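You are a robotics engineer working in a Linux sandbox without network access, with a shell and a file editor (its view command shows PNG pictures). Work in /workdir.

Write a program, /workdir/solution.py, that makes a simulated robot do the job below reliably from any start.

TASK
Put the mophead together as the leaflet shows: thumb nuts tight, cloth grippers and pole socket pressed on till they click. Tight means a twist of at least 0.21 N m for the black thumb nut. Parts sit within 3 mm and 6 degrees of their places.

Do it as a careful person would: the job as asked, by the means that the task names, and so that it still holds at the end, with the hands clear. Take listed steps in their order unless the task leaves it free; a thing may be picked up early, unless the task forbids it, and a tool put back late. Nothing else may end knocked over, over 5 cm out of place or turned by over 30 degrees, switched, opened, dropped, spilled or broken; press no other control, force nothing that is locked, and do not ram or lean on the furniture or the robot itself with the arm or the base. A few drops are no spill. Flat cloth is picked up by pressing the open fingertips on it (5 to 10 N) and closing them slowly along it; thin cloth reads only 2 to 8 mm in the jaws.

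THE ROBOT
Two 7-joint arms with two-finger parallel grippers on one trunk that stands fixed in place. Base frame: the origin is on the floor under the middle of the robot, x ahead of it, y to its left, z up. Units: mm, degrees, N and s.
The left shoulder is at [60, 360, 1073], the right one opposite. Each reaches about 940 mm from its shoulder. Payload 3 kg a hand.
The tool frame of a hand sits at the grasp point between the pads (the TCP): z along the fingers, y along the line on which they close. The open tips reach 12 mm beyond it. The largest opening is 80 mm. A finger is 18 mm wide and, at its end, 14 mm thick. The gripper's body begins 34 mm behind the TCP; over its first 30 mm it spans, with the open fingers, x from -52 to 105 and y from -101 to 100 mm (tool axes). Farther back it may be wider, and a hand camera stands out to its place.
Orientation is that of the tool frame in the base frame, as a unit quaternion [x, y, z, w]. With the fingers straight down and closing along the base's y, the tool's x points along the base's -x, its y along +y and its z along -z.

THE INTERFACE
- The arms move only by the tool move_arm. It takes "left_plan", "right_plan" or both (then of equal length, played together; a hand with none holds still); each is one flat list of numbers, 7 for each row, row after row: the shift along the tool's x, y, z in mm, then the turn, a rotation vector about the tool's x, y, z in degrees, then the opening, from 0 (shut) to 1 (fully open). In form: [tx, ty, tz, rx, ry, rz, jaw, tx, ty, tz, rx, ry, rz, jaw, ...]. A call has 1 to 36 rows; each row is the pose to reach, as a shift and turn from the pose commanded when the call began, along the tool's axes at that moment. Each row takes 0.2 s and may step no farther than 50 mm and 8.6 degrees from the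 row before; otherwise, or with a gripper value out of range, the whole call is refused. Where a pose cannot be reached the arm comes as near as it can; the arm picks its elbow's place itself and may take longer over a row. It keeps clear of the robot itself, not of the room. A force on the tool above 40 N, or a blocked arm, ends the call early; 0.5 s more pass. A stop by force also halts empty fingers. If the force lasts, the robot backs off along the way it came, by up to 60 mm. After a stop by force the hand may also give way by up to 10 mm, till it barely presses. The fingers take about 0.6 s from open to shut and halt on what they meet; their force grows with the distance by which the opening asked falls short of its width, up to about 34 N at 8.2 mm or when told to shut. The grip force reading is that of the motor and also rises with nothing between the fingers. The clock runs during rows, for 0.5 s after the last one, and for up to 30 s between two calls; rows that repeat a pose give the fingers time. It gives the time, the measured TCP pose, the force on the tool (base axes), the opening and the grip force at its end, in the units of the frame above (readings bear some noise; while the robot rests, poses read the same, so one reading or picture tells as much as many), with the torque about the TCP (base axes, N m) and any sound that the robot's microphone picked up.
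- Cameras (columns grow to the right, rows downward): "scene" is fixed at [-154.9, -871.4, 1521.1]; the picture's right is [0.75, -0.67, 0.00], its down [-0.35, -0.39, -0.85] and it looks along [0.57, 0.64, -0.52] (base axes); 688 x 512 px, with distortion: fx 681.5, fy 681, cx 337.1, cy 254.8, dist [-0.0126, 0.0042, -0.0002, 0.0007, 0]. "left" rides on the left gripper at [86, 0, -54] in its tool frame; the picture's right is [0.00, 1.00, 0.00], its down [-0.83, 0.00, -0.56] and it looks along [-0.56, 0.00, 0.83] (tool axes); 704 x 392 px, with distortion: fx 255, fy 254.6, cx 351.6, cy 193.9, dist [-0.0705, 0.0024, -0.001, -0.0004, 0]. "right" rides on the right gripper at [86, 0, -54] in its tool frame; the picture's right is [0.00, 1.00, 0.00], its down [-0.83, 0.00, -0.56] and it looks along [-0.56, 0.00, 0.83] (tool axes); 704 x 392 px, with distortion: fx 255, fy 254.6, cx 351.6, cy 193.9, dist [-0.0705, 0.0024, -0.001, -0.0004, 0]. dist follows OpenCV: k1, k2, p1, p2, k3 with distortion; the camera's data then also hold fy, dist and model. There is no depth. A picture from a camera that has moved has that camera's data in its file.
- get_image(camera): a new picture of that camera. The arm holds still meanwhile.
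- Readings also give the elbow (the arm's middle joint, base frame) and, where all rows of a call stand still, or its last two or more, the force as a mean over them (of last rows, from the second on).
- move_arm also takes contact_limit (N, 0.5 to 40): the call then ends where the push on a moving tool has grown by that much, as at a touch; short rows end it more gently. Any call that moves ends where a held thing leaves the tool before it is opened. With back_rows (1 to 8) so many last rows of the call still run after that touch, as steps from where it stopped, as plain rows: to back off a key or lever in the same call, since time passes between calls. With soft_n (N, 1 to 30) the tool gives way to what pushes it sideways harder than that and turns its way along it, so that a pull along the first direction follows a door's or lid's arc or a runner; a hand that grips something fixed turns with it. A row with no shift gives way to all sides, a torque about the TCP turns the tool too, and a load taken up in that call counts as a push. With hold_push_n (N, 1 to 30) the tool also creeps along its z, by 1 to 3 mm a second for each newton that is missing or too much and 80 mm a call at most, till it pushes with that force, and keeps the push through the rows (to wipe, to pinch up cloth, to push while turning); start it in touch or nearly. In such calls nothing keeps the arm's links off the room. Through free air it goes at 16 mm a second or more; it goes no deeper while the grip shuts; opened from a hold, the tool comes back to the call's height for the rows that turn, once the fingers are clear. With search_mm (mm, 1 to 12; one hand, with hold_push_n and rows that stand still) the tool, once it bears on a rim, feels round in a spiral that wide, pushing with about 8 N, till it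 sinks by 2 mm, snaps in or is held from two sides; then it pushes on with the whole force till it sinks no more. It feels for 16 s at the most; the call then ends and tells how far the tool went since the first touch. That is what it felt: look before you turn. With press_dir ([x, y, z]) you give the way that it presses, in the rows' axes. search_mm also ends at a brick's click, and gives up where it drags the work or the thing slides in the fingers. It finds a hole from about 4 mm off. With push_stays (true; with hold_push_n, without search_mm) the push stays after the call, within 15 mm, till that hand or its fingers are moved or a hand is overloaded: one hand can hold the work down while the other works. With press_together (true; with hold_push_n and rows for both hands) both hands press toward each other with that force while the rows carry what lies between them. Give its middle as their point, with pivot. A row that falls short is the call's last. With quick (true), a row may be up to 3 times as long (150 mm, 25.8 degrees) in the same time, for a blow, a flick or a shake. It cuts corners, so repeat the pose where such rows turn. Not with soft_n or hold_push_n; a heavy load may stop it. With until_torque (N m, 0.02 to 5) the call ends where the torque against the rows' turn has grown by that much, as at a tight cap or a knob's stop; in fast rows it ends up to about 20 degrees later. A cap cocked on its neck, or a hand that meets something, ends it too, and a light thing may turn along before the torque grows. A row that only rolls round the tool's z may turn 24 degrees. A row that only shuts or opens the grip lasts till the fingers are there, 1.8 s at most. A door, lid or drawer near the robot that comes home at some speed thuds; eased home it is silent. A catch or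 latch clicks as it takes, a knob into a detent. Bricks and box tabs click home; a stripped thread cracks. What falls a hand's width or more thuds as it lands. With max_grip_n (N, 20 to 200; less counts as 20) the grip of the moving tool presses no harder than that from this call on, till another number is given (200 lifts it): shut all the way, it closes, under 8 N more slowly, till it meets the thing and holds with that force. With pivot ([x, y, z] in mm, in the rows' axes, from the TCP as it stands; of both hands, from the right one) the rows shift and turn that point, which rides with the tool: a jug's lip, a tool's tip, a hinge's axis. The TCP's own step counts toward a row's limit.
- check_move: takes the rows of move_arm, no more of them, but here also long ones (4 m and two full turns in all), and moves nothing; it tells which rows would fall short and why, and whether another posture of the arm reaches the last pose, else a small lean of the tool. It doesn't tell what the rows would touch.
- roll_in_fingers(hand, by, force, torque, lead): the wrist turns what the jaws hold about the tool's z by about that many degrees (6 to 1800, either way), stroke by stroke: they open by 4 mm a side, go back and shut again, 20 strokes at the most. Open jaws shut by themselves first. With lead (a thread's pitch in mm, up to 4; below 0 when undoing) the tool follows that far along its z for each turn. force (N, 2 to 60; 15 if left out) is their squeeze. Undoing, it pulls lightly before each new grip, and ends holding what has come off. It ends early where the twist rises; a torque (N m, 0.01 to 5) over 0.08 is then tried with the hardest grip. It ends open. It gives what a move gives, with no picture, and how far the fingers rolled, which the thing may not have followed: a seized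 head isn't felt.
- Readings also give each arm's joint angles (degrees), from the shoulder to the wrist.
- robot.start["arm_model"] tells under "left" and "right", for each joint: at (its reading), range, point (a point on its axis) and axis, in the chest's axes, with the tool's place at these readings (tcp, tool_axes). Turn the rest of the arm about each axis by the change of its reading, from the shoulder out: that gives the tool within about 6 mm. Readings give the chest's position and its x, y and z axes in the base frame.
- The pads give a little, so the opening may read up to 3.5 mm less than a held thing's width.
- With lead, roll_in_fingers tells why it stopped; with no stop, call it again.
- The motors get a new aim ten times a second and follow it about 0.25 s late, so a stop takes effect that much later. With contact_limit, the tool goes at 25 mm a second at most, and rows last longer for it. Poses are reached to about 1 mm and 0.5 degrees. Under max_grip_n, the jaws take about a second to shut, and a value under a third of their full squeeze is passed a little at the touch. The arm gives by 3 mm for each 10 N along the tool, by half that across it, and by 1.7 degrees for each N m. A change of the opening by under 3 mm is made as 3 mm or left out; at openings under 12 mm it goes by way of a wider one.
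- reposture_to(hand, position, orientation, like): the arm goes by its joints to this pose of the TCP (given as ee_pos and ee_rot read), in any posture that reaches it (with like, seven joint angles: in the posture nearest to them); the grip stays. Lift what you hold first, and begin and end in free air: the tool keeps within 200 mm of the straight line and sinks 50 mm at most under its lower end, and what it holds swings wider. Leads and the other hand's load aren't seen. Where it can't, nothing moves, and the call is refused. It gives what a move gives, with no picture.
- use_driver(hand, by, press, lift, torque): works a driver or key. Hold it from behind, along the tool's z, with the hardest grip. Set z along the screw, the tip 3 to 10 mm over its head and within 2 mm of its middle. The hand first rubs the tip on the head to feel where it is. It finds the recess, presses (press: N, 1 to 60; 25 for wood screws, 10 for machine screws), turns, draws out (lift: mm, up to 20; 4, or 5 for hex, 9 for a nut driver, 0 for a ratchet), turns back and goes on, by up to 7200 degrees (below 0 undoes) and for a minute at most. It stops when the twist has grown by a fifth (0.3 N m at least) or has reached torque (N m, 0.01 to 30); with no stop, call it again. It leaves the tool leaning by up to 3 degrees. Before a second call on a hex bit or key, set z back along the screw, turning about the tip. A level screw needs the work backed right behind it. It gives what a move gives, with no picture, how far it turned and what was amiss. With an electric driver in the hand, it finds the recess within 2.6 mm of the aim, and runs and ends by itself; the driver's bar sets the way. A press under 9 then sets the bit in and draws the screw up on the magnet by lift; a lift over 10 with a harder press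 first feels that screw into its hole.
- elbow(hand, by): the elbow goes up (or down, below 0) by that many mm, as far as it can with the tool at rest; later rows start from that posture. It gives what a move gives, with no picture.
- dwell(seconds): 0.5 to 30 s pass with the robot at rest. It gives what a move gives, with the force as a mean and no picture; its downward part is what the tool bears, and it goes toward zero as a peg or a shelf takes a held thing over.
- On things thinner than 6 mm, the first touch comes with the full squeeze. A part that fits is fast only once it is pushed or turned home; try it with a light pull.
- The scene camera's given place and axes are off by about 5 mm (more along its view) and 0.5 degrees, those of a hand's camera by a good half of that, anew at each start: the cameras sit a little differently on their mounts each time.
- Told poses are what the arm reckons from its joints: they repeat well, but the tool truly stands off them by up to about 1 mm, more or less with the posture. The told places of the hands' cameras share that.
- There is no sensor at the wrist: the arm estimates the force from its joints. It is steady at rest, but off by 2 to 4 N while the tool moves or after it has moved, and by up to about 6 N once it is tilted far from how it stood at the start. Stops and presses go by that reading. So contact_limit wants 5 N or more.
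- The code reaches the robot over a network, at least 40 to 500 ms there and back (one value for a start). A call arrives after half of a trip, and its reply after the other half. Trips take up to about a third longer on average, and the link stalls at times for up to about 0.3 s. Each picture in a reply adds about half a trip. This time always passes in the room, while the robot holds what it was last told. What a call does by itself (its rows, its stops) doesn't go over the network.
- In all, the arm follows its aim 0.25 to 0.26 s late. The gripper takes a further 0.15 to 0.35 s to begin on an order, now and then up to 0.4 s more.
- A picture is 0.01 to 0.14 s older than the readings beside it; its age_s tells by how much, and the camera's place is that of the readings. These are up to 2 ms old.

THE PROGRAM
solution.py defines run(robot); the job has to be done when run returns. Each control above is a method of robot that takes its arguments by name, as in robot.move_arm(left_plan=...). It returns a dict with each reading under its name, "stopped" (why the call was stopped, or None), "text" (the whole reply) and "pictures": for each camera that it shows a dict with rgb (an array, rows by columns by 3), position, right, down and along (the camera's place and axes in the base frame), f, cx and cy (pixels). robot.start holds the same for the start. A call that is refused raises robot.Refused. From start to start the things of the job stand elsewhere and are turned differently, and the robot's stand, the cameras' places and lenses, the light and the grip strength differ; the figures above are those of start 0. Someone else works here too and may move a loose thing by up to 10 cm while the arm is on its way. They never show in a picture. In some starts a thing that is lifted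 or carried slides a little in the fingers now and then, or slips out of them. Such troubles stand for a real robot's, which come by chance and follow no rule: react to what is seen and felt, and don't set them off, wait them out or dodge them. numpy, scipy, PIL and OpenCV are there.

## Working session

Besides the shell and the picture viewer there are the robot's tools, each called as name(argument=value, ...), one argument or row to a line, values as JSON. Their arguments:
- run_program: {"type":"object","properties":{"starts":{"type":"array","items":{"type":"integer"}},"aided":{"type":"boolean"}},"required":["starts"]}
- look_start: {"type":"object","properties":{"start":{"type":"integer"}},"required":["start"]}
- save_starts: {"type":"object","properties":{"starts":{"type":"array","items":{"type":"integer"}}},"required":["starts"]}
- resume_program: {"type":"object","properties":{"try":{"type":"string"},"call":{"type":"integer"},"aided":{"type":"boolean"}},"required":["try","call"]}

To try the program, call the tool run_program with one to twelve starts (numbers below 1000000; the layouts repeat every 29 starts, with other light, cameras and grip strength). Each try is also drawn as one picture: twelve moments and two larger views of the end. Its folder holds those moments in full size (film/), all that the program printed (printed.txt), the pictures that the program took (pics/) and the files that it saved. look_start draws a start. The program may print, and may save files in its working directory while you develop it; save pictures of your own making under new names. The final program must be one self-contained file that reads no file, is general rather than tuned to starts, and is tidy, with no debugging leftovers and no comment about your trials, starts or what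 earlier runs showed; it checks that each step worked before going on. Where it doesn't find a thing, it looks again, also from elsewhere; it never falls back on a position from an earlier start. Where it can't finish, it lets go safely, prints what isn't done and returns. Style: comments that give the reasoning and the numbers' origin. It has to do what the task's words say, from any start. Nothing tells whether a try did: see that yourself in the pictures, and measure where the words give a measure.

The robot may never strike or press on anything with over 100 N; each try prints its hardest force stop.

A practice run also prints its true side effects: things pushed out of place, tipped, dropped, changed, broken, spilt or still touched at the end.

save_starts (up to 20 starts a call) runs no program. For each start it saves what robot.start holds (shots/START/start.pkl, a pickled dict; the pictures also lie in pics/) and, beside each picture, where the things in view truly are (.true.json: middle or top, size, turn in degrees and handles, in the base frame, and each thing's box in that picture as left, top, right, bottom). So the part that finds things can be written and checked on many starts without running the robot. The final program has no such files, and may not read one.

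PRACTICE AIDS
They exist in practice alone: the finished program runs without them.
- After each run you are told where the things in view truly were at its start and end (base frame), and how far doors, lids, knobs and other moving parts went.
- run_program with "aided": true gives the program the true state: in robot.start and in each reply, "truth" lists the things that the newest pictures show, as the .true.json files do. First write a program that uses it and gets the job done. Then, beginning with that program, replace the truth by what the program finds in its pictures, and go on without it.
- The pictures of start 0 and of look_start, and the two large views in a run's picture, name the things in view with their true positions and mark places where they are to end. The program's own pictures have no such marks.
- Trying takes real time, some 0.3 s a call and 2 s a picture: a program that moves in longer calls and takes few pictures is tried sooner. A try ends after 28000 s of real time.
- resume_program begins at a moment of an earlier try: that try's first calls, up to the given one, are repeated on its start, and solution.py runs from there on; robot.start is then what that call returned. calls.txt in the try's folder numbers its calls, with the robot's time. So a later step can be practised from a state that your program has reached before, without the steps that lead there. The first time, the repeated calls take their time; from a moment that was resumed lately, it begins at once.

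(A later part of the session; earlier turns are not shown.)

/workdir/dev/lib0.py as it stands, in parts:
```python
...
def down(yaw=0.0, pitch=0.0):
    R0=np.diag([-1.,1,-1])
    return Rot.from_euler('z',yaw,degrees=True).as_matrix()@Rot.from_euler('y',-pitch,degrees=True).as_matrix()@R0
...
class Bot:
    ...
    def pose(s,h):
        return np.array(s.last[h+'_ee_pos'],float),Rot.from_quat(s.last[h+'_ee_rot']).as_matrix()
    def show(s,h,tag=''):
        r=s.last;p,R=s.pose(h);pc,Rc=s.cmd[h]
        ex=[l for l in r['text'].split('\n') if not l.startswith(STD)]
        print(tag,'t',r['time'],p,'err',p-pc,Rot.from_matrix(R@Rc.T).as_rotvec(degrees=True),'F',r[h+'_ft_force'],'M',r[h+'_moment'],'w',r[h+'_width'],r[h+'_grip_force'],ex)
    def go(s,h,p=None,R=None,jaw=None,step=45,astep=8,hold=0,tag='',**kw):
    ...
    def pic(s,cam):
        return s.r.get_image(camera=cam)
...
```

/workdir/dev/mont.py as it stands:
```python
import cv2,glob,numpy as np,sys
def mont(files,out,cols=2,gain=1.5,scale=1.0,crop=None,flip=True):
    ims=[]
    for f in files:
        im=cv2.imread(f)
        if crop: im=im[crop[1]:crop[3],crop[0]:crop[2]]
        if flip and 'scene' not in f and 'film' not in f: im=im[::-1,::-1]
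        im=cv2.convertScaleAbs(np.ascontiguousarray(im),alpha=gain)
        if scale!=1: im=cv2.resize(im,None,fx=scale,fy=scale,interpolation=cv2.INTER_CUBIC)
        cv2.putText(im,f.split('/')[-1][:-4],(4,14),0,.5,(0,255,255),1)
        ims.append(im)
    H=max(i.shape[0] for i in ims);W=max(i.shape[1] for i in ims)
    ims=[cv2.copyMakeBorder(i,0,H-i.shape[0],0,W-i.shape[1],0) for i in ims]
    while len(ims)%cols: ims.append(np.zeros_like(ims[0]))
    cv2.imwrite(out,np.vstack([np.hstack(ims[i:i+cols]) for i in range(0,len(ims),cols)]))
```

View /workdir/pics/a.png

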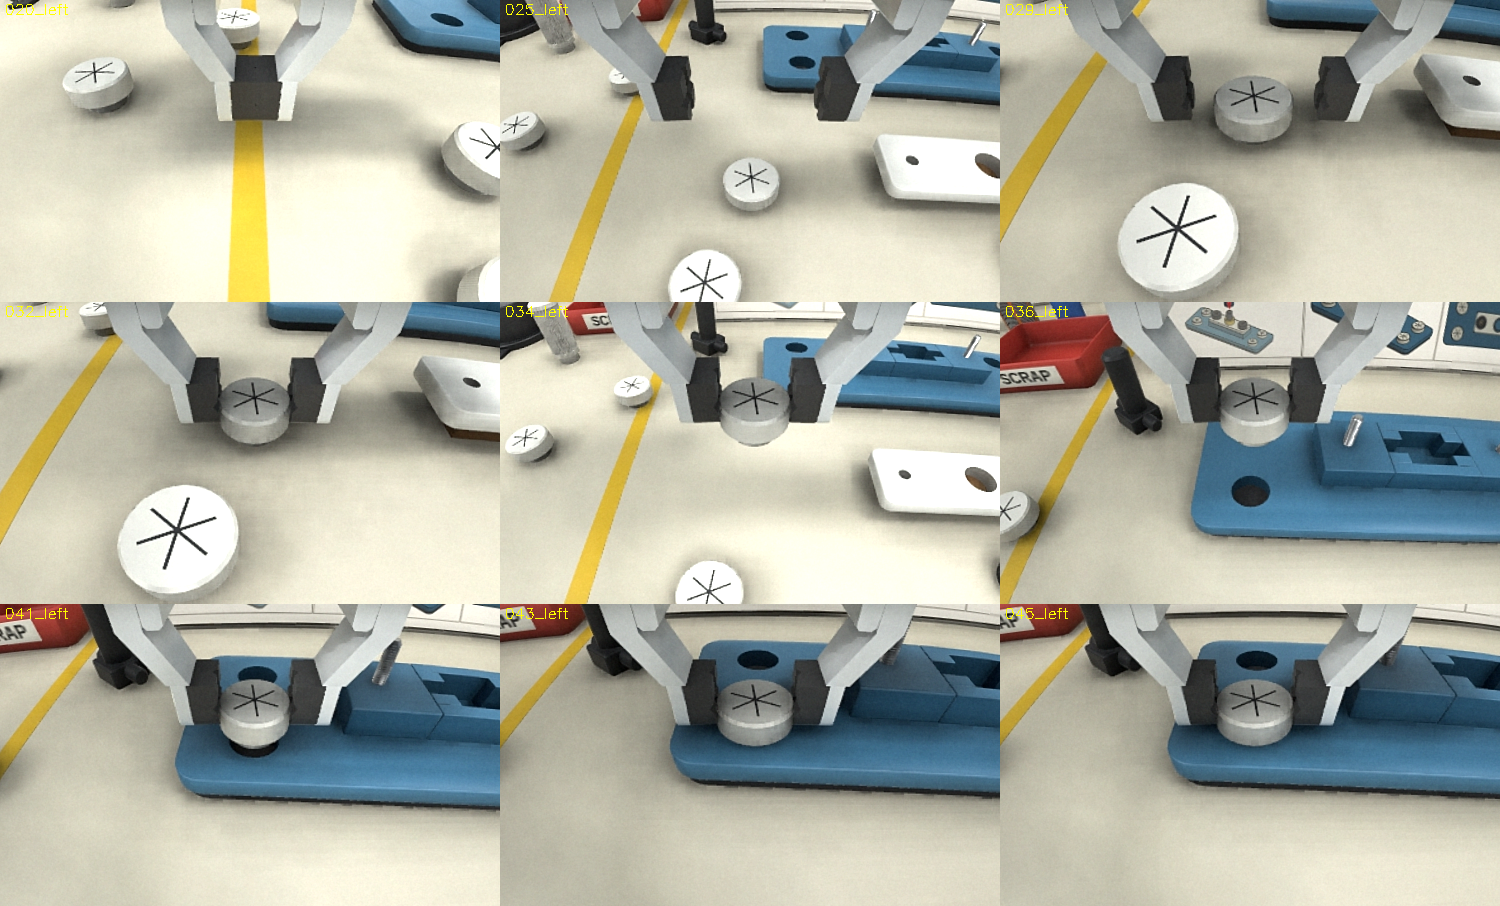

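```bash
cd /workdir; cat >> dev/lib0.py <<'EOF'
def get(b,h,name,near=None):
    T=[t for t in b.pic(h)['truth'] if t['name']==name]
    if near is not None: T.sort(key=lambda t:np.linalg.norm(np.array(t['centre'][:2])-near[:2]))
    t=T[0]; print('     ',name,t['centre'],t['yaw'],t['tilt'],t['foot_top_z'])
    return np.array(t['centre'][:2]+[0.]),t['yaw']
def Z(z): return np.array([0,0,z*1.])
def frame(b,h):
    c,y=get(b,h,'mop frame');a=np.radians(-92.24);u=np.array([np.cos(a),np.sin(a),0]);v=np.array([-u[1],u[0],0])
    return c,u,v
EOF
cat dev/lib0.py > solution.py; cat >> solution.py <<'EOF'
def run(robot):
    b=Bot(robot)
    h='left'
    b.go('right',[450,-450,1000])
    for G,i,j in [([459,93],1,1),([404,112],1,-1),([567,191],-1,1),([506,253],-1,-1)]:
        G=np.array(G+[0.])
        b.go(h,G+Z(830),down(),jaw=.6)
        c,u,v=frame(b,h)
        b.go(h,G+Z(759.5),step=20,hold=1)
        b.go(h,jaw=0,tag='grip')
        b.go(h,G+Z(830))
        H=c+103*i*u+26*j*v
        b.go(h,H+Z(830))
        b.go(h,H+Z(777),step=20,hold=1);get(b,h,'cloth gripper',H)
        if i==1:
            b.go(h,H+Z(764),step=2,contact_limit=6,tag='touch')
            b.go(h,hold=8,hold_push_n=28,tag='push28')
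        else:
            b.go(h,hold=2,hold_push_n=28,search_mm=3,tag='search')
        get(b,h,'cloth gripper',H)
        b.go(h,hold=2,tag='rest')
        b.go(h,jaw=.55,tag='open')
        b.go(h,H+Z(830)); b.go(h,hold=2); b.cmd[h]=b.pose(h)
    P=np.array([662,137,0.])
    b.go(h,P+Z(850),down(-41),jaw=.5)
    b.go(h,P+Z(788),step=20,hold=1);b.pic(h)
    b.go(h,jaw=0,tag='grip');b.pic(h)
    b.go(h,P+Z(850))
    c,u,v=frame(b,h)
    b.go(h,c+Z(850),down(-2.24));get(b,h,'swivel post')
    b.go(h,c+Z(820),step=20,hold=1);get(b,h,'swivel post')
    b.go(h,c+Z(798),step=3,contact_limit=6,tag='touch');get(b,h,'swivel post')
    b.go(h,hold=2,hold_push_n=10,search_mm=3,tag='search');get(b,h,'swivel post')
    b.go(h,jaw=.5,tag='open')
    b.go(h,c+Z(870)); b.go(h,hold=2); b.cmd[h]=b.pose(h);get(b,h,'swivel post')
EOF
```

```text
(no output)
```

run_program(
  starts=[0],
  aided=true,
)

```text
start 0: the program ran to its end; ended at 117 s after 78 calls; force stops 0; side effects: none; picture: runs/006_start0/film.png
truly, at the start (base frame, mm): mop frame middle [603.0, -53.0, 764.0], turned -92.0 degrees; swivel post middle [662.0, 137.0, 768.0], turned -131.0 degrees; keeper plate middle [465.0, -43.0, 756.0], turned -93.0 degrees; yellow marker ring middle [687.0, -255.0, 746.0], turned -149.0 degrees; pole socket middle [553.0, -245.0, 754.0], turned -173.0 degrees; black thumb nut middle [408.0, -55.0, 746.0], turned -4.0 degrees; black thumb nut middle [399.0, -200.0, 746.0], turned 49.0 degrees; cloth gripper middle [567.0, 191.0, 748.0], turned -66.0 degrees; cloth gripper middle [459.0, 93.0, 748.0], turned -115.0 degrees; cloth gripper middle [506.0, 253.0, 748.0], turned -97.0 degrees; cloth gripper middle [404.0, 112.0, 748.0], turned -9.0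 degrees; new filter middle [650.0, 290.0, 770.0], turned -90.0 degrees; wooden rest middle [465.0, -43.0, 746.0], turned -93.0 degrees; vacuum motor unit middle [730.0, 400.0, 808.0], turned -90.0 degrees; scrap tray middle [760.0, 255.0, 755.0], turned -90.0 degrees; mophead leaflet middle [837.0, -63.0, 873.0], turned -88.0 degrees
truly, at the end (base frame, mm): mop frame middle [600.0, -57.0, 764.0], turned -91.0 degrees; swivel post middle [600.0, -56.0, 783.0], turned -90.0 degrees; keeper plate middle [465.0, -43.0, 756.0], turned -93.0 degrees; yellow marker ring middle [687.0, -255.0, 746.0], turned -149.0 degrees; pole socket middle [553.0, -245.0, 754.0], turned -173.0 degrees; black thumb nut middle [408.0, -55.0, 746.0], turned -4.0 degrees; black thumb nut middle [399.0, -200.0, 746.0], turned 49.0 degrees; cloth gripper middle [628.0, 46.0, 756.0], turned -65.0 degrees; cloth gripper middle [624.0, -160.0, 756.0], turned -114.0 degrees; cloth gripper middle [576.0, 47.0, 756.0], turned -97.0 degrees; cloth gripper middle [573.0, -159.0, 757.0], turned -12.0 degrees; wooden rest middle [465.0, -43.0, 746.0], turned -93.0 degrees; mophead leaflet middle [837.0, -63.0, 873.0], turned -88.0 degrees; new filter middle [650.0, 290.0, 770.0], turned -90.0 degrees; scrap tray middle [760.0, 255.0, 755.0], turned -90.0 degrees; crevice nozzle middle [880.0, 220.0, 762.0], turned -90.0 degrees
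0, 764.0]
rest t 78.8 [581.1  48.1 767.6] err [ 0.2 -0.5  0.1] [0. 0. 0.] F [-2.1, 0.3, -2.8] M [0.14, -0.23, 0.01] w 28.6 34.4 []
open t 80.0 [581.4  47.8 768. ] err [ 0.5 -0.8  0.5] [0. 0. 0.] F [-2.3, 0.6, -0.4] M [-0.06, -0.22, -0.03] w 43.5 0.1 []
 t 81.1 [582.6  47.8 830.8] err [ 0.55 -0.14  0.8 ] [ 0.   -0.11  0.  ] F [1.1, 1.2, -1.2] M [-0.01, 0.24, -0.25] w 43.5 0.1 []
 t 82.3 [582.2  47.8 830.6] err [ 0.15 -0.14  0.6 ] [0. 0. 0.] F [0.8, 1.5, -1.0] M [-0.03, 0.16, -0.15] w 43.5 0.2 []
 t 84.2 [662.2 136.8 849.3] err [ 0.2 -0.2 -0.7] [-0.17  0.19 -0.11] F [-0.9, -0.9, -1.8] M [0.14, -0.17, -0.08] w 39.6 0.0 []
 t 85.8 [662.3 136.6 787.8] err [ 0.3 -0.4 -0.2] [-0.11  0.04  0.14] F [-0.6, 0.8, -0.2] M [-0.11, 0.09, 0.01] w 39.6 0.0 []
grip t 87.3 [662.3 136.7 787.9] err [ 0.3 -0.3 -0.1] [-0.15 -0.07  0.14] F [-0.5, 0.7, -0.2] M [-0.09, 0.07, 0.01] w 18.0 34.4 []
 t 88.7 [662.1 136.7 850. ] err [ 0.1 -0.3  0. ] [-0.11  0.04  0.14] F [1.4, -0.3, -3.1] M [0.07, 0.13, -0.22] w 18.0 33.9 []
      mop frame [604.0, -56.0, 764.0] -92.0 0 [740.0, 788.0]
 t 90.5 [604.6 -55.5 850.1] err [0.6 0.5 0.1] [-0.35 -0.22 -0.28] F [1.7, 2.1, 0.0] M [-0.25, 0.17, -0.01] w 18.0 33.7 []
      swivel post [602.0, -57.0, 831.0] -92.0 0 [803.0, 859.0]
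 t 92.0 [604.7 -55.9 820.9] err [0.7 0.1 0.9] [-0.46 -0.22  0.06] F [0.3, 0.6, 0.3] M [-0.04, 0.02, -0.11] w 18.0 33.9 []
      swivel post [603.0, -57.0, 801.0] -92.0 0 [773.0, 829.0]
touch t 93.9 [605.5 -55.7 815.4] err [ 1.5  0.3 17.4] [-0.46 -0.22  0.06] F [0.9, -1.6, -0.3] M [0.04, -0.02, -0.2] w 18.0 34.2 ["stopped in row 5 (left hand): the force on the tool changed by as much as was asked; the commanded pose now lies on the row's line, as far along as the tool got"]
      swivel post [604.0, -57.0, 796.0] -92.0 0 [767.0, 824.0]
search t 112.3 [602.1 -55.6 801.5] err [ -3.4   0.1 -13.9] [-0.    0.    0.57] F [-0.2, -3.8, 5.0] M [-0.01, 0.21, -0.15] w 18.0 34.4 ['the left tool went since the first touch: [-2.3, 0.9, -1.1]']
      swivel post [600.0, -56.0, 783.0] -90.0 0 [755.0, 811.0]
open t 114.2 [602.  -55.7 801.5] err [-0.1 -0.1  0. ] [ 0.11 -0.    0.11] F [0.2, 0.2, -3.1] M [0.03, 0.1, -0.09] w 40.0 0.0 []
 t 115.3 [605.  -51.6 865.1] err [ 1.   4.4 -4.9] [ 0.  -0.  -0.8] F [-0.1, -0.8, -0.5] M [0.08, -0.05, -0.01] w 40.0 0.1 []
 t 116.6 [604.8 -51.8 864.9] err [ 0.8  4.2 -5.1] [ 0.12 -0.   -0.8 ] F [-0.1, -0.6, -0.4] M [0.05, -0.03, -0.04] w 40.0 0.0 []
      swivel post [600.0, -56.0, 783.0] -90.0 0 [755.0, 811.0]
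```

```bash
cd /workdir; cat runs/006_start0/printed.txt | cut -c1-330; tail -2 runs/006_start0/calls.txt
```

```text
 t 1.4 [ 450.2 -450.4  999.6] err [ 0.2 -0.4 -0.4] [ 0.23 -0.23  0.11] F [2.9, 0.4, -0.1] M [-0.22, 0.27, 0.05] w 80.1 0.0 []
 t 3.3 [459.1  93.6 830.1] err [0.1 0.6 0.1] [0.11 0.11 0.11] F [-0.9, 3.8, 1.9] M [-0.41, -0.17, 0.1] w 47.9 0.0 []
      mop frame [603.0, -53.0, 764.0] -92.0 0 [740.0, 788.0]
 t 5.2 [458.6  93.1 759.2] err [-0.4  0.1 -0.3] [0.11 0.11 0.  ] F [-0.7, -1.2, -0.4] M [0.04, 0.02, -0.15] w 47.9 0.0 []
grip t 6.6 [458.6  93.2 759.2] err [-0.4  0.2 -0.3] [0.11 0.11 0.  ] F [-0.7, -1.3, -0.5] M [0.06, 0.0, -0.14] w 26.2 34.2 []
 t 7.7 [459.1  93.1 830. ] err [0.1 0.1 0. ] [0.11 0.11 0.11] F [-0.9, -1.1, -0.6] M [0.09, -0.12, -0.14] w 26.2 34.1 []
 t 9.9 [ 624.5 -157.5  829.7] err [-0.45 -0.56 -0.3 ] [0.11 0.   0.  ] F [0.1, -1.2, -2.1] M [-0.05, 0.08, 0.04] w 26.2 34.0 []
 t 11.3 [ 624.7 -157.1  777.4] err [-0.25 -0.16  0.4 ] [0.11 0.   0.  ] F [-1.4, 0.1, -0.9] M [-0.09, -0.04, 0.01] w 26.2 34.1 []
      cloth gripper [625.0, -158.0, 766.0] -115.0 0 [758.0, 774.0]
touch t 13.7 [ 625.  -157.4  768.1] err [ 0.05 -0.46  4.1 ] [0.11 0.   0.  ] F [1.1, 0.0, -0.2] M [-0.01, 0.07, -0.13] w 28.6 34.4 ["stopped in row 7 (left hand): the force on the tool changed by as much as was asked; the commanded pose now lies on the row's line, as far along as the tool got"]
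push28 t 16.2 [ 625.4 -157.1  766.6] err [ 0.4  0.3 -1.5] [-0.11 -0.34  0.11] F [-9.8, 9.4, 26.9] M [0.25, 0.24, 0.05] w 28.7 34.2 ['heard: snap']
      cloth gripper [625.0, -158.0, 756.0] -115.0 0 [748.0, 764.0]
rest t 17.7 [ 625.5 -157.3  766.6] err [ 0.1 -0.2  0. ] [0. 0. 0.] F [-9.4, 9.0, 26.8] M [0.24, 0.23, 0.08] w 28.7 33.7 []
open t 19.8 [ 626.3 -157.8  766.5] err [ 0.9 -0.7 -0.1] [0.11 0.   0.11] F [-0.6, -2.1, -0.2] M [0.01, -0.04, 0.02] w 43.7 0.0 []
 t 21.0 [ 624.7 -156.7  814.4] err [ -0.25   0.24 -15.6 ] [-0.   -0.    0.11] F [0.3, 1.3, 1.2] M [-0.24, -0.01, -0.19] w 43.7 0.0 []
 t 22.3 [ 624.7 -156.8  814. ] err [ -0.25   0.14 -16.  ] [0.11 0.   0.11] F [0.4, 1.5, 0.9] M [-0.28, 0.02, -0.21] w 43.7 0.1 []
 t 24.6 [405.  113.  830.7] err [1.  1.  0.7] [-0.34  0.11 -0.23] F [2.2, -0.3, 0.6] M [0.19, 0.11, -0.08] w 47.8 0.2 []
      mop frame [604.0, -55.0, 764.0] -92.0 0 [740.0, 788.0]
 t 26.5 [405.  112.9 760.6] err [1.  0.9 1.1] [-0.11  0.34 -0.34] F [-0.5, 1.3, -1.4] M [-0.3, 0.0, -0.01] w 47.8 0.0 []
grip t 28.2 [405.1 113.  760.7] err [1.1 1.  1.2] [-0.11  0.23 -0.34] F [-0.5, 1.3, -1.3] M [-0.27, 0.01, 0.0] w 26.2 34.1 []
 t 29.3 [405.1 113.2 830.5] err [1.1 1.2 0.5] [-0.11  0.34 -0.34] F [1.3, -0.7, -1.5] M [-0.02, 0.18, -0.1] w 26.2 33.7 []
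 t 31.5 [ 573.5 -156.8  830.8] err [-0.49  0.11  0.8 ] [ 0.    0.23 -0.34] F [0.6, -0.6, -1.5] M [0.01, 0.14, 0.03] w 26.2 34.3 []
 t 33.0 [ 573.6 -156.4  776.8] err [-0.39  0.51 -0.2 ] [-0.11  0.23 -0.34] F [0.1, 1.3, 0.8] M [-0.16, -0.05, -0.15] w 26.2 33.6 []
      cloth gripper [572.0, -157.0, 764.0] -9.0 0 [756.0, 772.0]
touch t 34.8 [ 574.  -156.3  775.2] err [ 0.01  0.61 11.2 ] [-0.11  0.23 -0.34] F [0.3, 0.9, 0.7] M [-0.25, 0.1, -0.01] w 26.2 33.9 ["stopped in row 4 (left hand): the force on the tool changed by as much as was asked; the commanded pose now lies on the row's line, as far along as the tool got"]
push28 t 37.2 [ 577.5 -156.5  771.3] err [ 3.5 -0.2 -3.9] [-0.23 -0.69  0.  ] F [-2.9, 9.6, 27.5] M [0.16, -0.21, -0.12] w 28.6 34.0 []
      cloth gripper [575.0, -157.0, 760.0] -11.0 15 [748.0, 772.0]
rest t 38.7 [ 577.6 -156.6  770.6] err [ 0.1 -0.1 -0.7] [0. 0. 0.] F [-1.8, 8.6, 26.0] M [0.16, -0.23, -0.1] w 28.6 34.3 []
open t 40.3 [ 577.9 -157.2  770.3] err [ 0.4 -0.7 -1. ] [-0.12 -0.23  0.  ] F [-0.1, -1.0, -0.3] M [0.04, -0.09, -0.04] w 43.5 0.0 []
 t 41.4 [ 570.  -157.1  813.2] err [ -3.99  -0.19 -16.8 ] [0.23 0.92 0.11] F [-0.8, 0.1, -1.3] M [0.07, -0.18, -0.08] w 43.5 0.0 []
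 t 42.6 [ 570.8 -157.5  813.5] err [ -3.19  -0.59 -16.5 ] [ 0.23  0.92 -0.  ] F [-0.9, -0.1, -1.9] M [-0.02, 0.07, -0.08] w 43.5 0.0 []
 t 44.9 [566.3 191.6 831. ] err [-0.7  0.6  1. ] [-0.23 -0.23  0.11] F [1.3, -0.6, -0.3] M [0.02, 0.15, -0.05] w 47.4 0.1 []
      mop frame [605.0, -56.0, 764.0] -92.0 0 [740.0, 788.0]
 t 46.8 [566.8 191.2 760.2] err [-0.2  0.2  0.7] [ 0.   -0.11  0.23] F [-0.2, 1.3, 0.4] M [-0.18, -0.06, -0.02] w 47.4 0.1 []
grip t 48.6 [566.9 191.2 760.3] err [-0.1  0.2  0.8] [ 0.   -0.11  0.23] F [-0.1, 1.3, 0.3] M [-0.18, -0.05, -0.03] w 26.2 34.0 []
 t 49.6 [566.6 191.  830.1] err [-0.4  0.   0.1] [ 0.   -0.11  0.23] F [0.2, -0.3, 1.0] M [-0.06, 0.02, -0.09] w 26.2 33.3 []
 t 51.1 [635.1  46.  831. ] err [0.09 0.09 1.  ] [ 0.11 -0.11  0.23] F [0.0, 0.1, 1.0] M [-0.1, -0.02, -0.04] w 26.2 34.0 []
 t 52.5 [634.9  46.1 777.4] err [-0.11  0.19  0.4 ] [ 0.   -0.23  0.11] F [0.3, 0.4, -1.3] M [-0.06, 0.09, 0.06] w 26.2 33.3 []
      cloth gripper [635.0, 45.0, 765.0] -66.0 0 [757.0, 773.0]
search t 56.2 [633.   46.8 768.1] err [-2.01  0.89 -8.9 ] [ 0.11 -0.23  0.23] F [0.4, 0.7, -1.6] M [-0.13, 0.19, -0.02] w 28.6 33.1 ['the left tool went since the first touch: [-2.1, 0.9, -6.0]', 'heard: snap', 'stopped in row 3 (left hand): it sank and bears again, or is held from two sides; the commanded pose is now the measur
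      cloth gripper [633.0, 46.0, 756.0] -66.0 0 [748.0, 764.0]
rest t 57.7 [633.3  46.6 768.1] err [ 0.3 -0.2  0. ] [-0.11 -0.11 -0.  ] F [0.7, 0.7, -1.9] M [-0.1, 0.18, -0.02] w 28.6 33.8 []
open t 58.9 [633.3  46.5 768.1] err [ 0.3 -0.3  0. ] [-0.11 -0.11 -0.  ] F [0.9, 0.2, -1.6] M [-0.13, 0.16, 0.01] w 43.5 0.1 []
 t 60.0 [635.5  46.2 830.2] err [0.49 0.29 0.2 ] [-0.11 -0.11 -0.  ] F [0.2, 0.4, -2.7] M [-0.11, 0.14, -0.31] w 43.5 0.0 []
 t 61.3 [635.5  45.9 829.9] err [ 0.49 -0.01 -0.1 ] [-0.11 -0.11 -0.  ] F [0.0, 0.3, -2.3] M [-0.07, 0.08, -0.31] w 43.5 0.1 []
 t 63.9 [507.2 252.4 829.8] err [ 1.2 -0.6 -0.2] [ 0.   -0.34  0.23] F [0.9, 1.5, 0.5] M [-0.19, 0.13, 0.0] w 47.6 0.0 []
      mop frame [604.0, -56.0, 764.0] -92.0 0 [740.0, 788.0]
 t 66.5 [506.  252.9 759.6] err [ 0.  -0.1  0.1] [ 0.   -0.11  0.11] F [1.3, -0.4, -0.3] M [-0.06, 0.11, -0.11] w 47.6 0.0 []
grip t 68.3 [506.  253.  759.6] err [0.  0.  0.1] [ 0.   -0.11  0.11] F [1.3, -0.4, -0.3] M [-0.05, 0.06, -0.1] w 26.2 33.8 []
 t 69.3 [505.6 253.5 829.8] err [-0.4  0.5 -0.2] [ 0.   -0.11  0.23] F [0.5, -0.3, -2.3] M [0.06, 0.12, -0.14] w 26.2 34.3 []
 t 71.8 [581.7  49.4 830.5] err [-0.35  1.46  0.5 ] [ 0.   -0.23  0.11] F [0.6, 2.4, -0.5] M [-0.28, -0.11, -0.1] w 26.2 33.8 []
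 t 74.0 [582.3  47.5 777.4] err [ 0.25 -0.44  0.4 ] [ 0.11 -0.23  0.11] F [-1.0, -0.4, -2.4] M [0.05, -0.09, -0.19] w 28.6 34.6 []
      cloth gripper [582.0, 47.0, 766.0] -97.0 0 [758.0, 774.0]
search t 77.3 [580.9  48.6 767.5] err [-1.15  0.66 -9.5 ] [-0.11  0.    0.11] F [-2.4, 0.7, -2.3] M [0.09, -0.25, 0.01] w 28.6 34.0 ['the left tool went since the first touch: [-1.2, 1.1, -6.1]', 'heard: snap', 'stopped in row 3 (left hand): it sank and bears again, or is held from two sides; the commanded pose is now the measur
      cloth gripper [581.0, 48.0, 756.0] -97.0 0 [748.0, 764.0]
rest t 78.8 [581.1  48.1 767.6] err [ 0.2 -0.5  0.1] [0. 0. 0.] F [-2.1, 0.3, -2.8] M [0.14, -0.23, 0.01] w 28.6 34.4 []
open t 80.0 [581.4  47.8 768. ] err [ 0.5 -0.8  0.5] [0. 0. 0.] F [-2.3, 0.6, -0.4] M [-0.06, -0.22, -0.03] w 43.5 0.1 []
 t 81.1 [582.6  47.8 830.8] err [ 0.55 -0.14  0.8 ] [ 0.   -0.11  0.  ] F [1.1, 1.2, -1.2] M [-0.01, 0.24, -0.25] w 43.5 0.1 []
 t 82.3 [582.2  47.8 830.6] err [ 0.15 -0.14  0.6 ] [0. 0. 0.] F [0.8, 1.5, -1.0] M [-0.03, 0.16, -0.15] w 43.5 0.2 []
 t 84.2 [662.2 136.8 849.3] err [ 0.2 -0.2 -0.7] [-0.17  0.19 -0.11] F [-0.9, -0.9, -1.8] M [0.14, -0.17, -0.08] w 39.6 0.0 []
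 t 85.8 [662.3 136.6 787.8] err [ 0.3 -0.4 -0.2] [-0.11  0.04  0.14] F [-0.6, 0.8, -0.2] M [-0.11, 0.09, 0.01] w 39.6 0.0 []
grip t 87.3 [662.3 136.7 787.9] err [ 0.3 -0.3 -0.1] [-0.15 -0.07  0.14] F [-0.5, 0.7, -0.2] M [-0.09, 0.07, 0.01] w 18.0 34.4 []
 t 88.7 [662.1 136.7 850. ] err [ 0.1 -0.3  0. ] [-0.11  0.04  0.14] F [1.4, -0.3, -3.1] M [0.07, 0.13, -0.22] w 18.0 33.9 []
      mop frame [604.0, -56.0, 764.0] -92.0 0 [740.0, 788.0]
 t 90.5 [604.6 -55.5 850.1] err [0.6 0.5 0.1] [-0.35 -0.22 -0.28] F [1.7, 2.1, 0.0] M [-0.25, 0.17, -0.01] w 18.0 33.7 []
      swivel post [602.0, -57.0, 831.0] -92.0 0 [803.0, 859.0]
 t 92.0 [604.7 -55.9 820.9] err [0.7 0.1 0.9] [-0.46 -0.22  0.06] F [0.3, 0.6, 0.3] M [-0.04, 0.02, -0.11] w 18.0 33.9 []
      swivel post [603.0, -57.0, 801.0] -92.0 0 [773.0, 829.0]
touch t 93.9 [605.5 -55.7 815.4] err [ 1.5  0.3 17.4] [-0.46 -0.22  0.06] F [0.9, -1.6, -0.3] M [0.04, -0.02, -0.2] w 18.0 34.2 ["stopped in row 5 (left hand): the force on the tool changed by as much as was asked; the commanded pose now lies on the row's line, as far along as the tool got"]
      swivel post [604.0, -57.0, 796.0] -92.0 0 [767.0, 824.0]
search t 112.3 [602.1 -55.6 801.5] err [ -3.4   0.1 -13.9] [-0.    0.    0.57] F [-0.2, -3.8, 5.0] M [-0.01, 0.21, -0.15] w 18.0 34.4 ['the left tool went since the first touch: [-2.3, 0.9, -1.1]']
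      swivel post [600.0, -56.0, 783.0] -90.0 0 [755.0, 811.0]
open t 114.2 [602.  -55.7 801.5] err [-0.1 -0.1  0. ] [ 0.11 -0.    0.11] F [0.2, 0.2, -3.1] M [0.03, 0.1, -0.09] w 40.0 0.0 []
 t 115.3 [605.  -51.6 865.1] err [ 1.   4.4 -4.9] [ 0.  -0.  -0.8] F [-0.1, -0.8, -0.5] M [0.08, -0.05, -0.01] w 40.0 0.1 []
 t 116.6 [604.8 -51.8 864.9] err [ 0.8  4.2 -5.1] [ 0.12 -0.   -0.8 ] F [-0.1, -0.6, -0.4] M [0.05, -0.03, -0.04] w 40.0 0.0 []
      swivel post [600.0, -56.0, 783.0] -90.0 0 [755.0, 811.0]
77 116.6 s move_arm
78 116.7 s get_image
```

```bash
cd /workdir; cat dev/lib0.py > solution.py; cat >> solution.py <<'EOF'
def run(robot):
    b=Bot(robot)
    b.go('left',[450,450,1000],down(),jaw=1)
    h='right'
    K=np.array([465,-43,0.])
    b.go(h,K+Z(850),down(87),jaw=.75);b.pic(h)
    b.go(h,K+Z(765),step=20,hold=1);b.pic(h)
    b.go(h,jaw=0,tag='grip');b.pic(h)
    b.go(h,K+Z(850))
    c,y=get(b,h,'mop frame');c=c+[0,0.3,0]
    b.go(h,c+Z(850),down(89.3));get(b,h,'keeper plate')
    b.go(h,c+Z(828),step=20,hold=1);get(b,h,'keeper plate')
    b.go(h,c+Z(805),step=3,contact_limit=6,tag='touch');get(b,h,'keeper plate')
    b.go(h,c+Z(774),step=3,contact_limit=6,tag='touch');k,_=get(b,h,'keeper plate')
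    if b.pose(h)[0][2]>785:
        b.go(h,hold=2,hold_push_n=8,search_mm=3,tag='search');get(b,h,'keeper plate')
    b.go(h,jaw=.7,tag='open')
    b.go(h,b.cmd[h][0]+Z(80),hold=2); b.cmd[h]=b.pose(h);get(b,h,'keeper plate')
    N=np.array([399,-200,0.])
    b.go(h,N+Z(850),down(0),jaw=.55)
    b.go(h,N+Z(754),step=20,hold=1);b.pic(h)
    b.go(h,jaw=0,tag='grip');b.pic(h)
    b.go(h,N+Z(850))
    c,y=get(b,h,'mop frame');a=np.radians(y);u=np.array([np.cos(a),np.sin(a),0])
    S=c+48*u
    b.go(h,S+Z(850));get(b,h,'black thumb nut',S)
    b.go(h,S+Z(812),step=20,hold=1);get(b,h,'black thumb nut',S)
    b.go(h,S+Z(790),step=2,contact_limit=6,tag='touch');get(b,h,'black thumb nut',S)
EOF
```

```text
(no output)
```

resume_program(
  try="006_start0",
  call=78,
  aided=true,
)

```text
start 0: the program ran to its end; ended at 156 s after 33 calls; force stops 0; side effects: mh nut1 is still touched; picture: runs/007_start0/film.png
truly, at the start (base frame, mm): mop frame middle [603.0, -53.0, 764.0], turned -92.0 degrees; swivel post middle [662.0, 137.0, 768.0], turned -131.0 degrees; keeper plate middle [465.0, -43.0, 756.0], turned -93.0 degrees; yellow marker ring middle [687.0, -255.0, 746.0], turned -149.0 degrees; pole socket middle [553.0, -245.0, 754.0], turned -173.0 degrees; black thumb nut middle [408.0, -55.0, 746.0], turned -4.0 degrees; black thumb nut middle [399.0, -200.0, 746.0], turned 49.0 degrees; cloth gripper middle [567.0, 191.0, 748.0], turned -66.0 degrees; cloth gripper middle [459.0, 93.0, 748.0], turned -115.0 degrees; cloth gripper middle [506.0, 253.0, 748.0], turned -97.0 degrees; cloth gripper middle [404.0, 112.0, 748.0], turned -9.0 degrees; new filter middle [650.0, 290.0, 770.0], turned -90.0 degrees; wooden rest middle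 [465.0, -43.0, 746.0], turned -93.0 degrees; vacuum motor unit middle [730.0, 400.0, 808.0], turned -90.0 degrees; scrap tray middle [760.0, 255.0, 755.0], turned -90.0 degrees; mophead leaflet middle [837.0, -63.0, 873.0], turned -88.0 degrees
truly, at the end (base frame, mm): mop frame middle [600.0, -57.0, 764.0], turned -91.0 degrees; swivel post middle [600.0, -57.0, 783.0], turned -90.0 degrees; keeper plate middle [600.0, -57.0, 773.0], turned -91.0 degrees; yellow marker ring middle [687.0, -255.0, 746.0], turned -149.0 degrees; pole socket middle [553.0, -245.0, 754.0], turned -173.0 degrees; black thumb nut middle [408.0, -55.0, 746.0], turned -4.0 degrees; black thumb nut middle [599.0, -105.0, 789.0], turned 46.0 degrees; cloth gripper middle [628.0, 46.0, 756.0], turned -65.0 degrees; cloth gripper middle [624.0, -160.0, 756.0], turned -114.0 degrees; cloth gripper middle [576.0, 47.0, 756.0], turned -97.0 degrees; cloth gripper middle [572.0, -159.0, 757.0], turned -12.0 degrees; wooden rest middle [465.0, -43.0, 746.0], turned -93.0 degrees; mophead leaflet middle [837.0, -63.0, 873.0], turned -88.0 degrees; new filter middle [650.0, 290.0, 770.0], turned -90.0 degrees; vacuum motor unit middle [730.0, 400.0, 808.0], turned -90.0 degrees; scrap tray middle [760.0, 255.0, 755.0], turned -90.0 degrees
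, -1.2] M [-0.18, 0.07, 0.04] w 41.1 33.9 []
      keeper plate [601.0, -58.0, 841.0] -91.0 0 [837.0, 845.0]
 t 133.0 [600.7 -57.1 828. ] err [ 0.7 -0.4  0. ] [-0.16  0.   -0.11] F [0.1, 0.8, -1.5] M [-0.25, -0.07, 0.03] w 41.1 34.1 []
      keeper plate [601.0, -58.0, 819.0] -91.0 0 [814.0, 823.0]
touch t 135.5 [600.4 -56.5 805.3] err [0.4 0.2 0.3] [-0.16  0.   -0.19] F [0.6, 0.1, -1.8] M [-0.21, 0.09, 0.11] w 41.1 33.7 []
      keeper plate [601.0, -58.0, 796.0] -91.0 0 [791.0, 800.0]
touch t 138.4 [600.4 -56.9 782.6] err [ 0.4 -0.2  8.6] [-0.16  0.   -0.11] F [0.7, 0.1, -0.8] M [-0.14, 0.02, 0.03] w 41.1 34.4 ["stopped in row 10 (right hand): the force on the tool changed by as much as was asked; the commanded pose now lies on the row's line, as far along as the tool got"]
      keeper plate [601.0, -58.0, 773.0] -91.0 0 [769.0, 777.0]
open t 139.7 [600.5 -56.9 782.6] err [0.1 0.  0. ] [0. 0. 0.] F [0.6, 0.3, -0.4] M [-0.17, 0.01, 0.04] w 56.1 0.1 []
 t 141.2 [600.3 -57.1 862.9] err [-0.1 -0.2  0.3] [ 0.   -0.   -0.08] F [0.7, 0.7, 1.2] M [-0.3, 0.0, -0.07] w 56.1 0.2 []
      keeper plate [601.0, -58.0, 773.0] -91.0 0 [769.0, 777.0]
 t 144.4 [ 399.6 -200.7  849. ] err [ 0.6 -0.7 -1. ] [ 0.34 -0.46  0.11] F [1.7, 0.1, 0.4] M [-0.06, 0.23, -0.08] w 44.0 0.0 []
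 t 146.3 [ 399.3 -200.3  752.8] err [ 0.3 -0.3 -1.2] [ 0.11 -0.11  0.34] F [2.5, -1.1, -0.4] M [-0.07, 0.22, 0.03] w 44.0 0.1 []
grip t 148.3 [ 399.3 -200.3  752.8] err [ 0.3 -0.3 -1.2] [ 0.11 -0.11  0.34] F [2.7, -1.2, -0.4] M [-0.09, 0.24, 0.04] w 26.5 34.3 []
 t 149.9 [ 399.5 -200.6  849.6] err [ 0.5 -0.6 -0.4] [ 0.23 -0.11  0.34] F [1.2, 0.0, -0.9] M [-0.05, 0.14, -0.09] w 26.5 34.1 []
      mop frame [600.0, -57.0, 764.0] -91.0 0 [740.0, 788.0]
 t 151.9 [ 599.8 -104.8  849.8] err [ 0.64  0.19 -0.2 ] [ 0.23 -0.11  0.34] F [0.2, 1.5, 0.3] M [-0.27, -0.03, -0.11] w 26.5 34.1 []
      black thumb nut [599.0, -105.0, 841.0] 46.0 0 [835.0, 847.0]
 t 153.4 [ 599.3 -105.4  811.4] err [ 0.14 -0.41 -0.6 ] [ 0.23 -0.23  0.34] F [-0.2, 1.7, 0.0] M [-0.33, -0.17, 0.09] w 26.5 33.8 []
      black thumb nut [599.0, -105.0, 803.0] 46.0 0 [796.0, 809.0]
touch t 156.0 [ 599.6 -104.7  798. ] err [0.44 0.29 8.  ] [ 0.11 -0.11  0.34] F [2.1, 2.3, -1.3] M [-0.4, 0.1, -0.01] w 26.5 34.2 ["stopped in row 9 (right hand): the force on the tool changed by as much as was asked; the commanded pose now lies on the row's line, as far along as the tool got"]
      black thumb nut [599.0, -105.0, 789.0] 46.0 0 [783.0, 795.0]
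```

```bash
cd /workdir; ls runs; tail -2 runs/007*/calls.txt; python3 -c "
import sys;sys.path.insert(0,'dev')
from mont import *
f=[x for x in sorted(glob.glob('runs/007*/pics/*.png')) if '000_' not in x]
print(len(f))
mont(f[-15:],'pics/a.png',cols=3,crop=(60,60,640,392))
"
```

```text
003_start0
004_start0
005_start0
006_start0
007_start0
110 156.0 s move_arm
111 156.2 s get_image
16
```

View /workdir/pics/a.png

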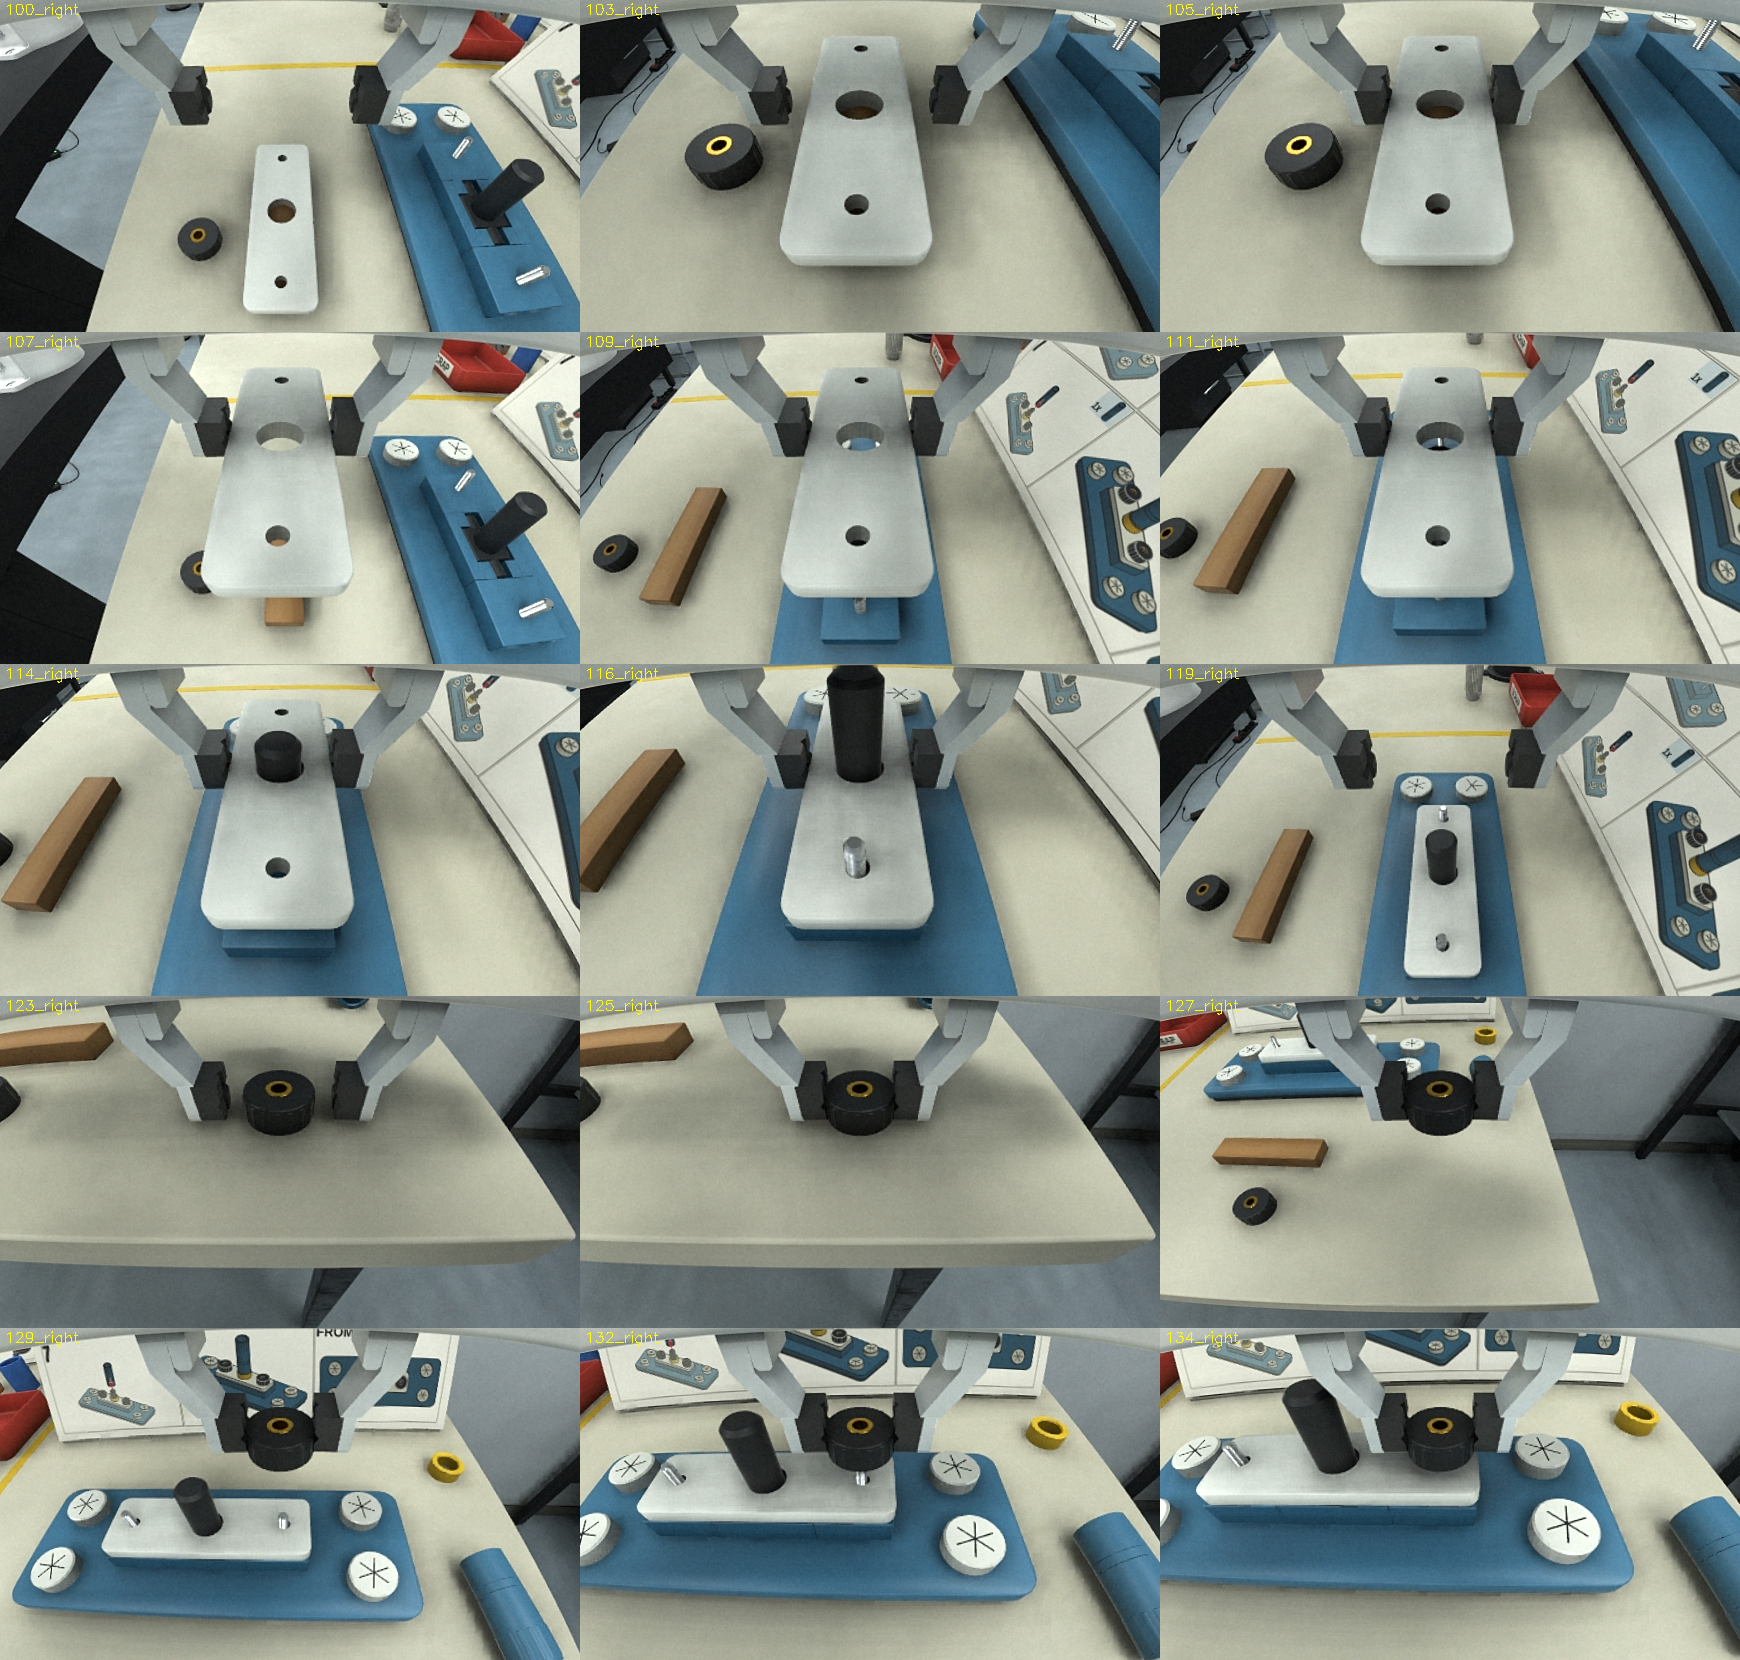

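```bash
cd /workdir; cat dev/lib0.py > solution.py; cat >> solution.py <<'EOF'
def run(robot):
    b=Bot(robot)
    h='right';S=np.array([599,-105,0.])
    for i in range(6):
        b.last=robot.roll_in_fingers(hand=h,by=360,lead=1.5,torque=0.3)
        b.show(h,'roll');get(b,h,'black thumb nut',S);get(b,h,'mop frame')
        print(b.last['right_joint angles'])
EOF
```

```text
(no output)
```

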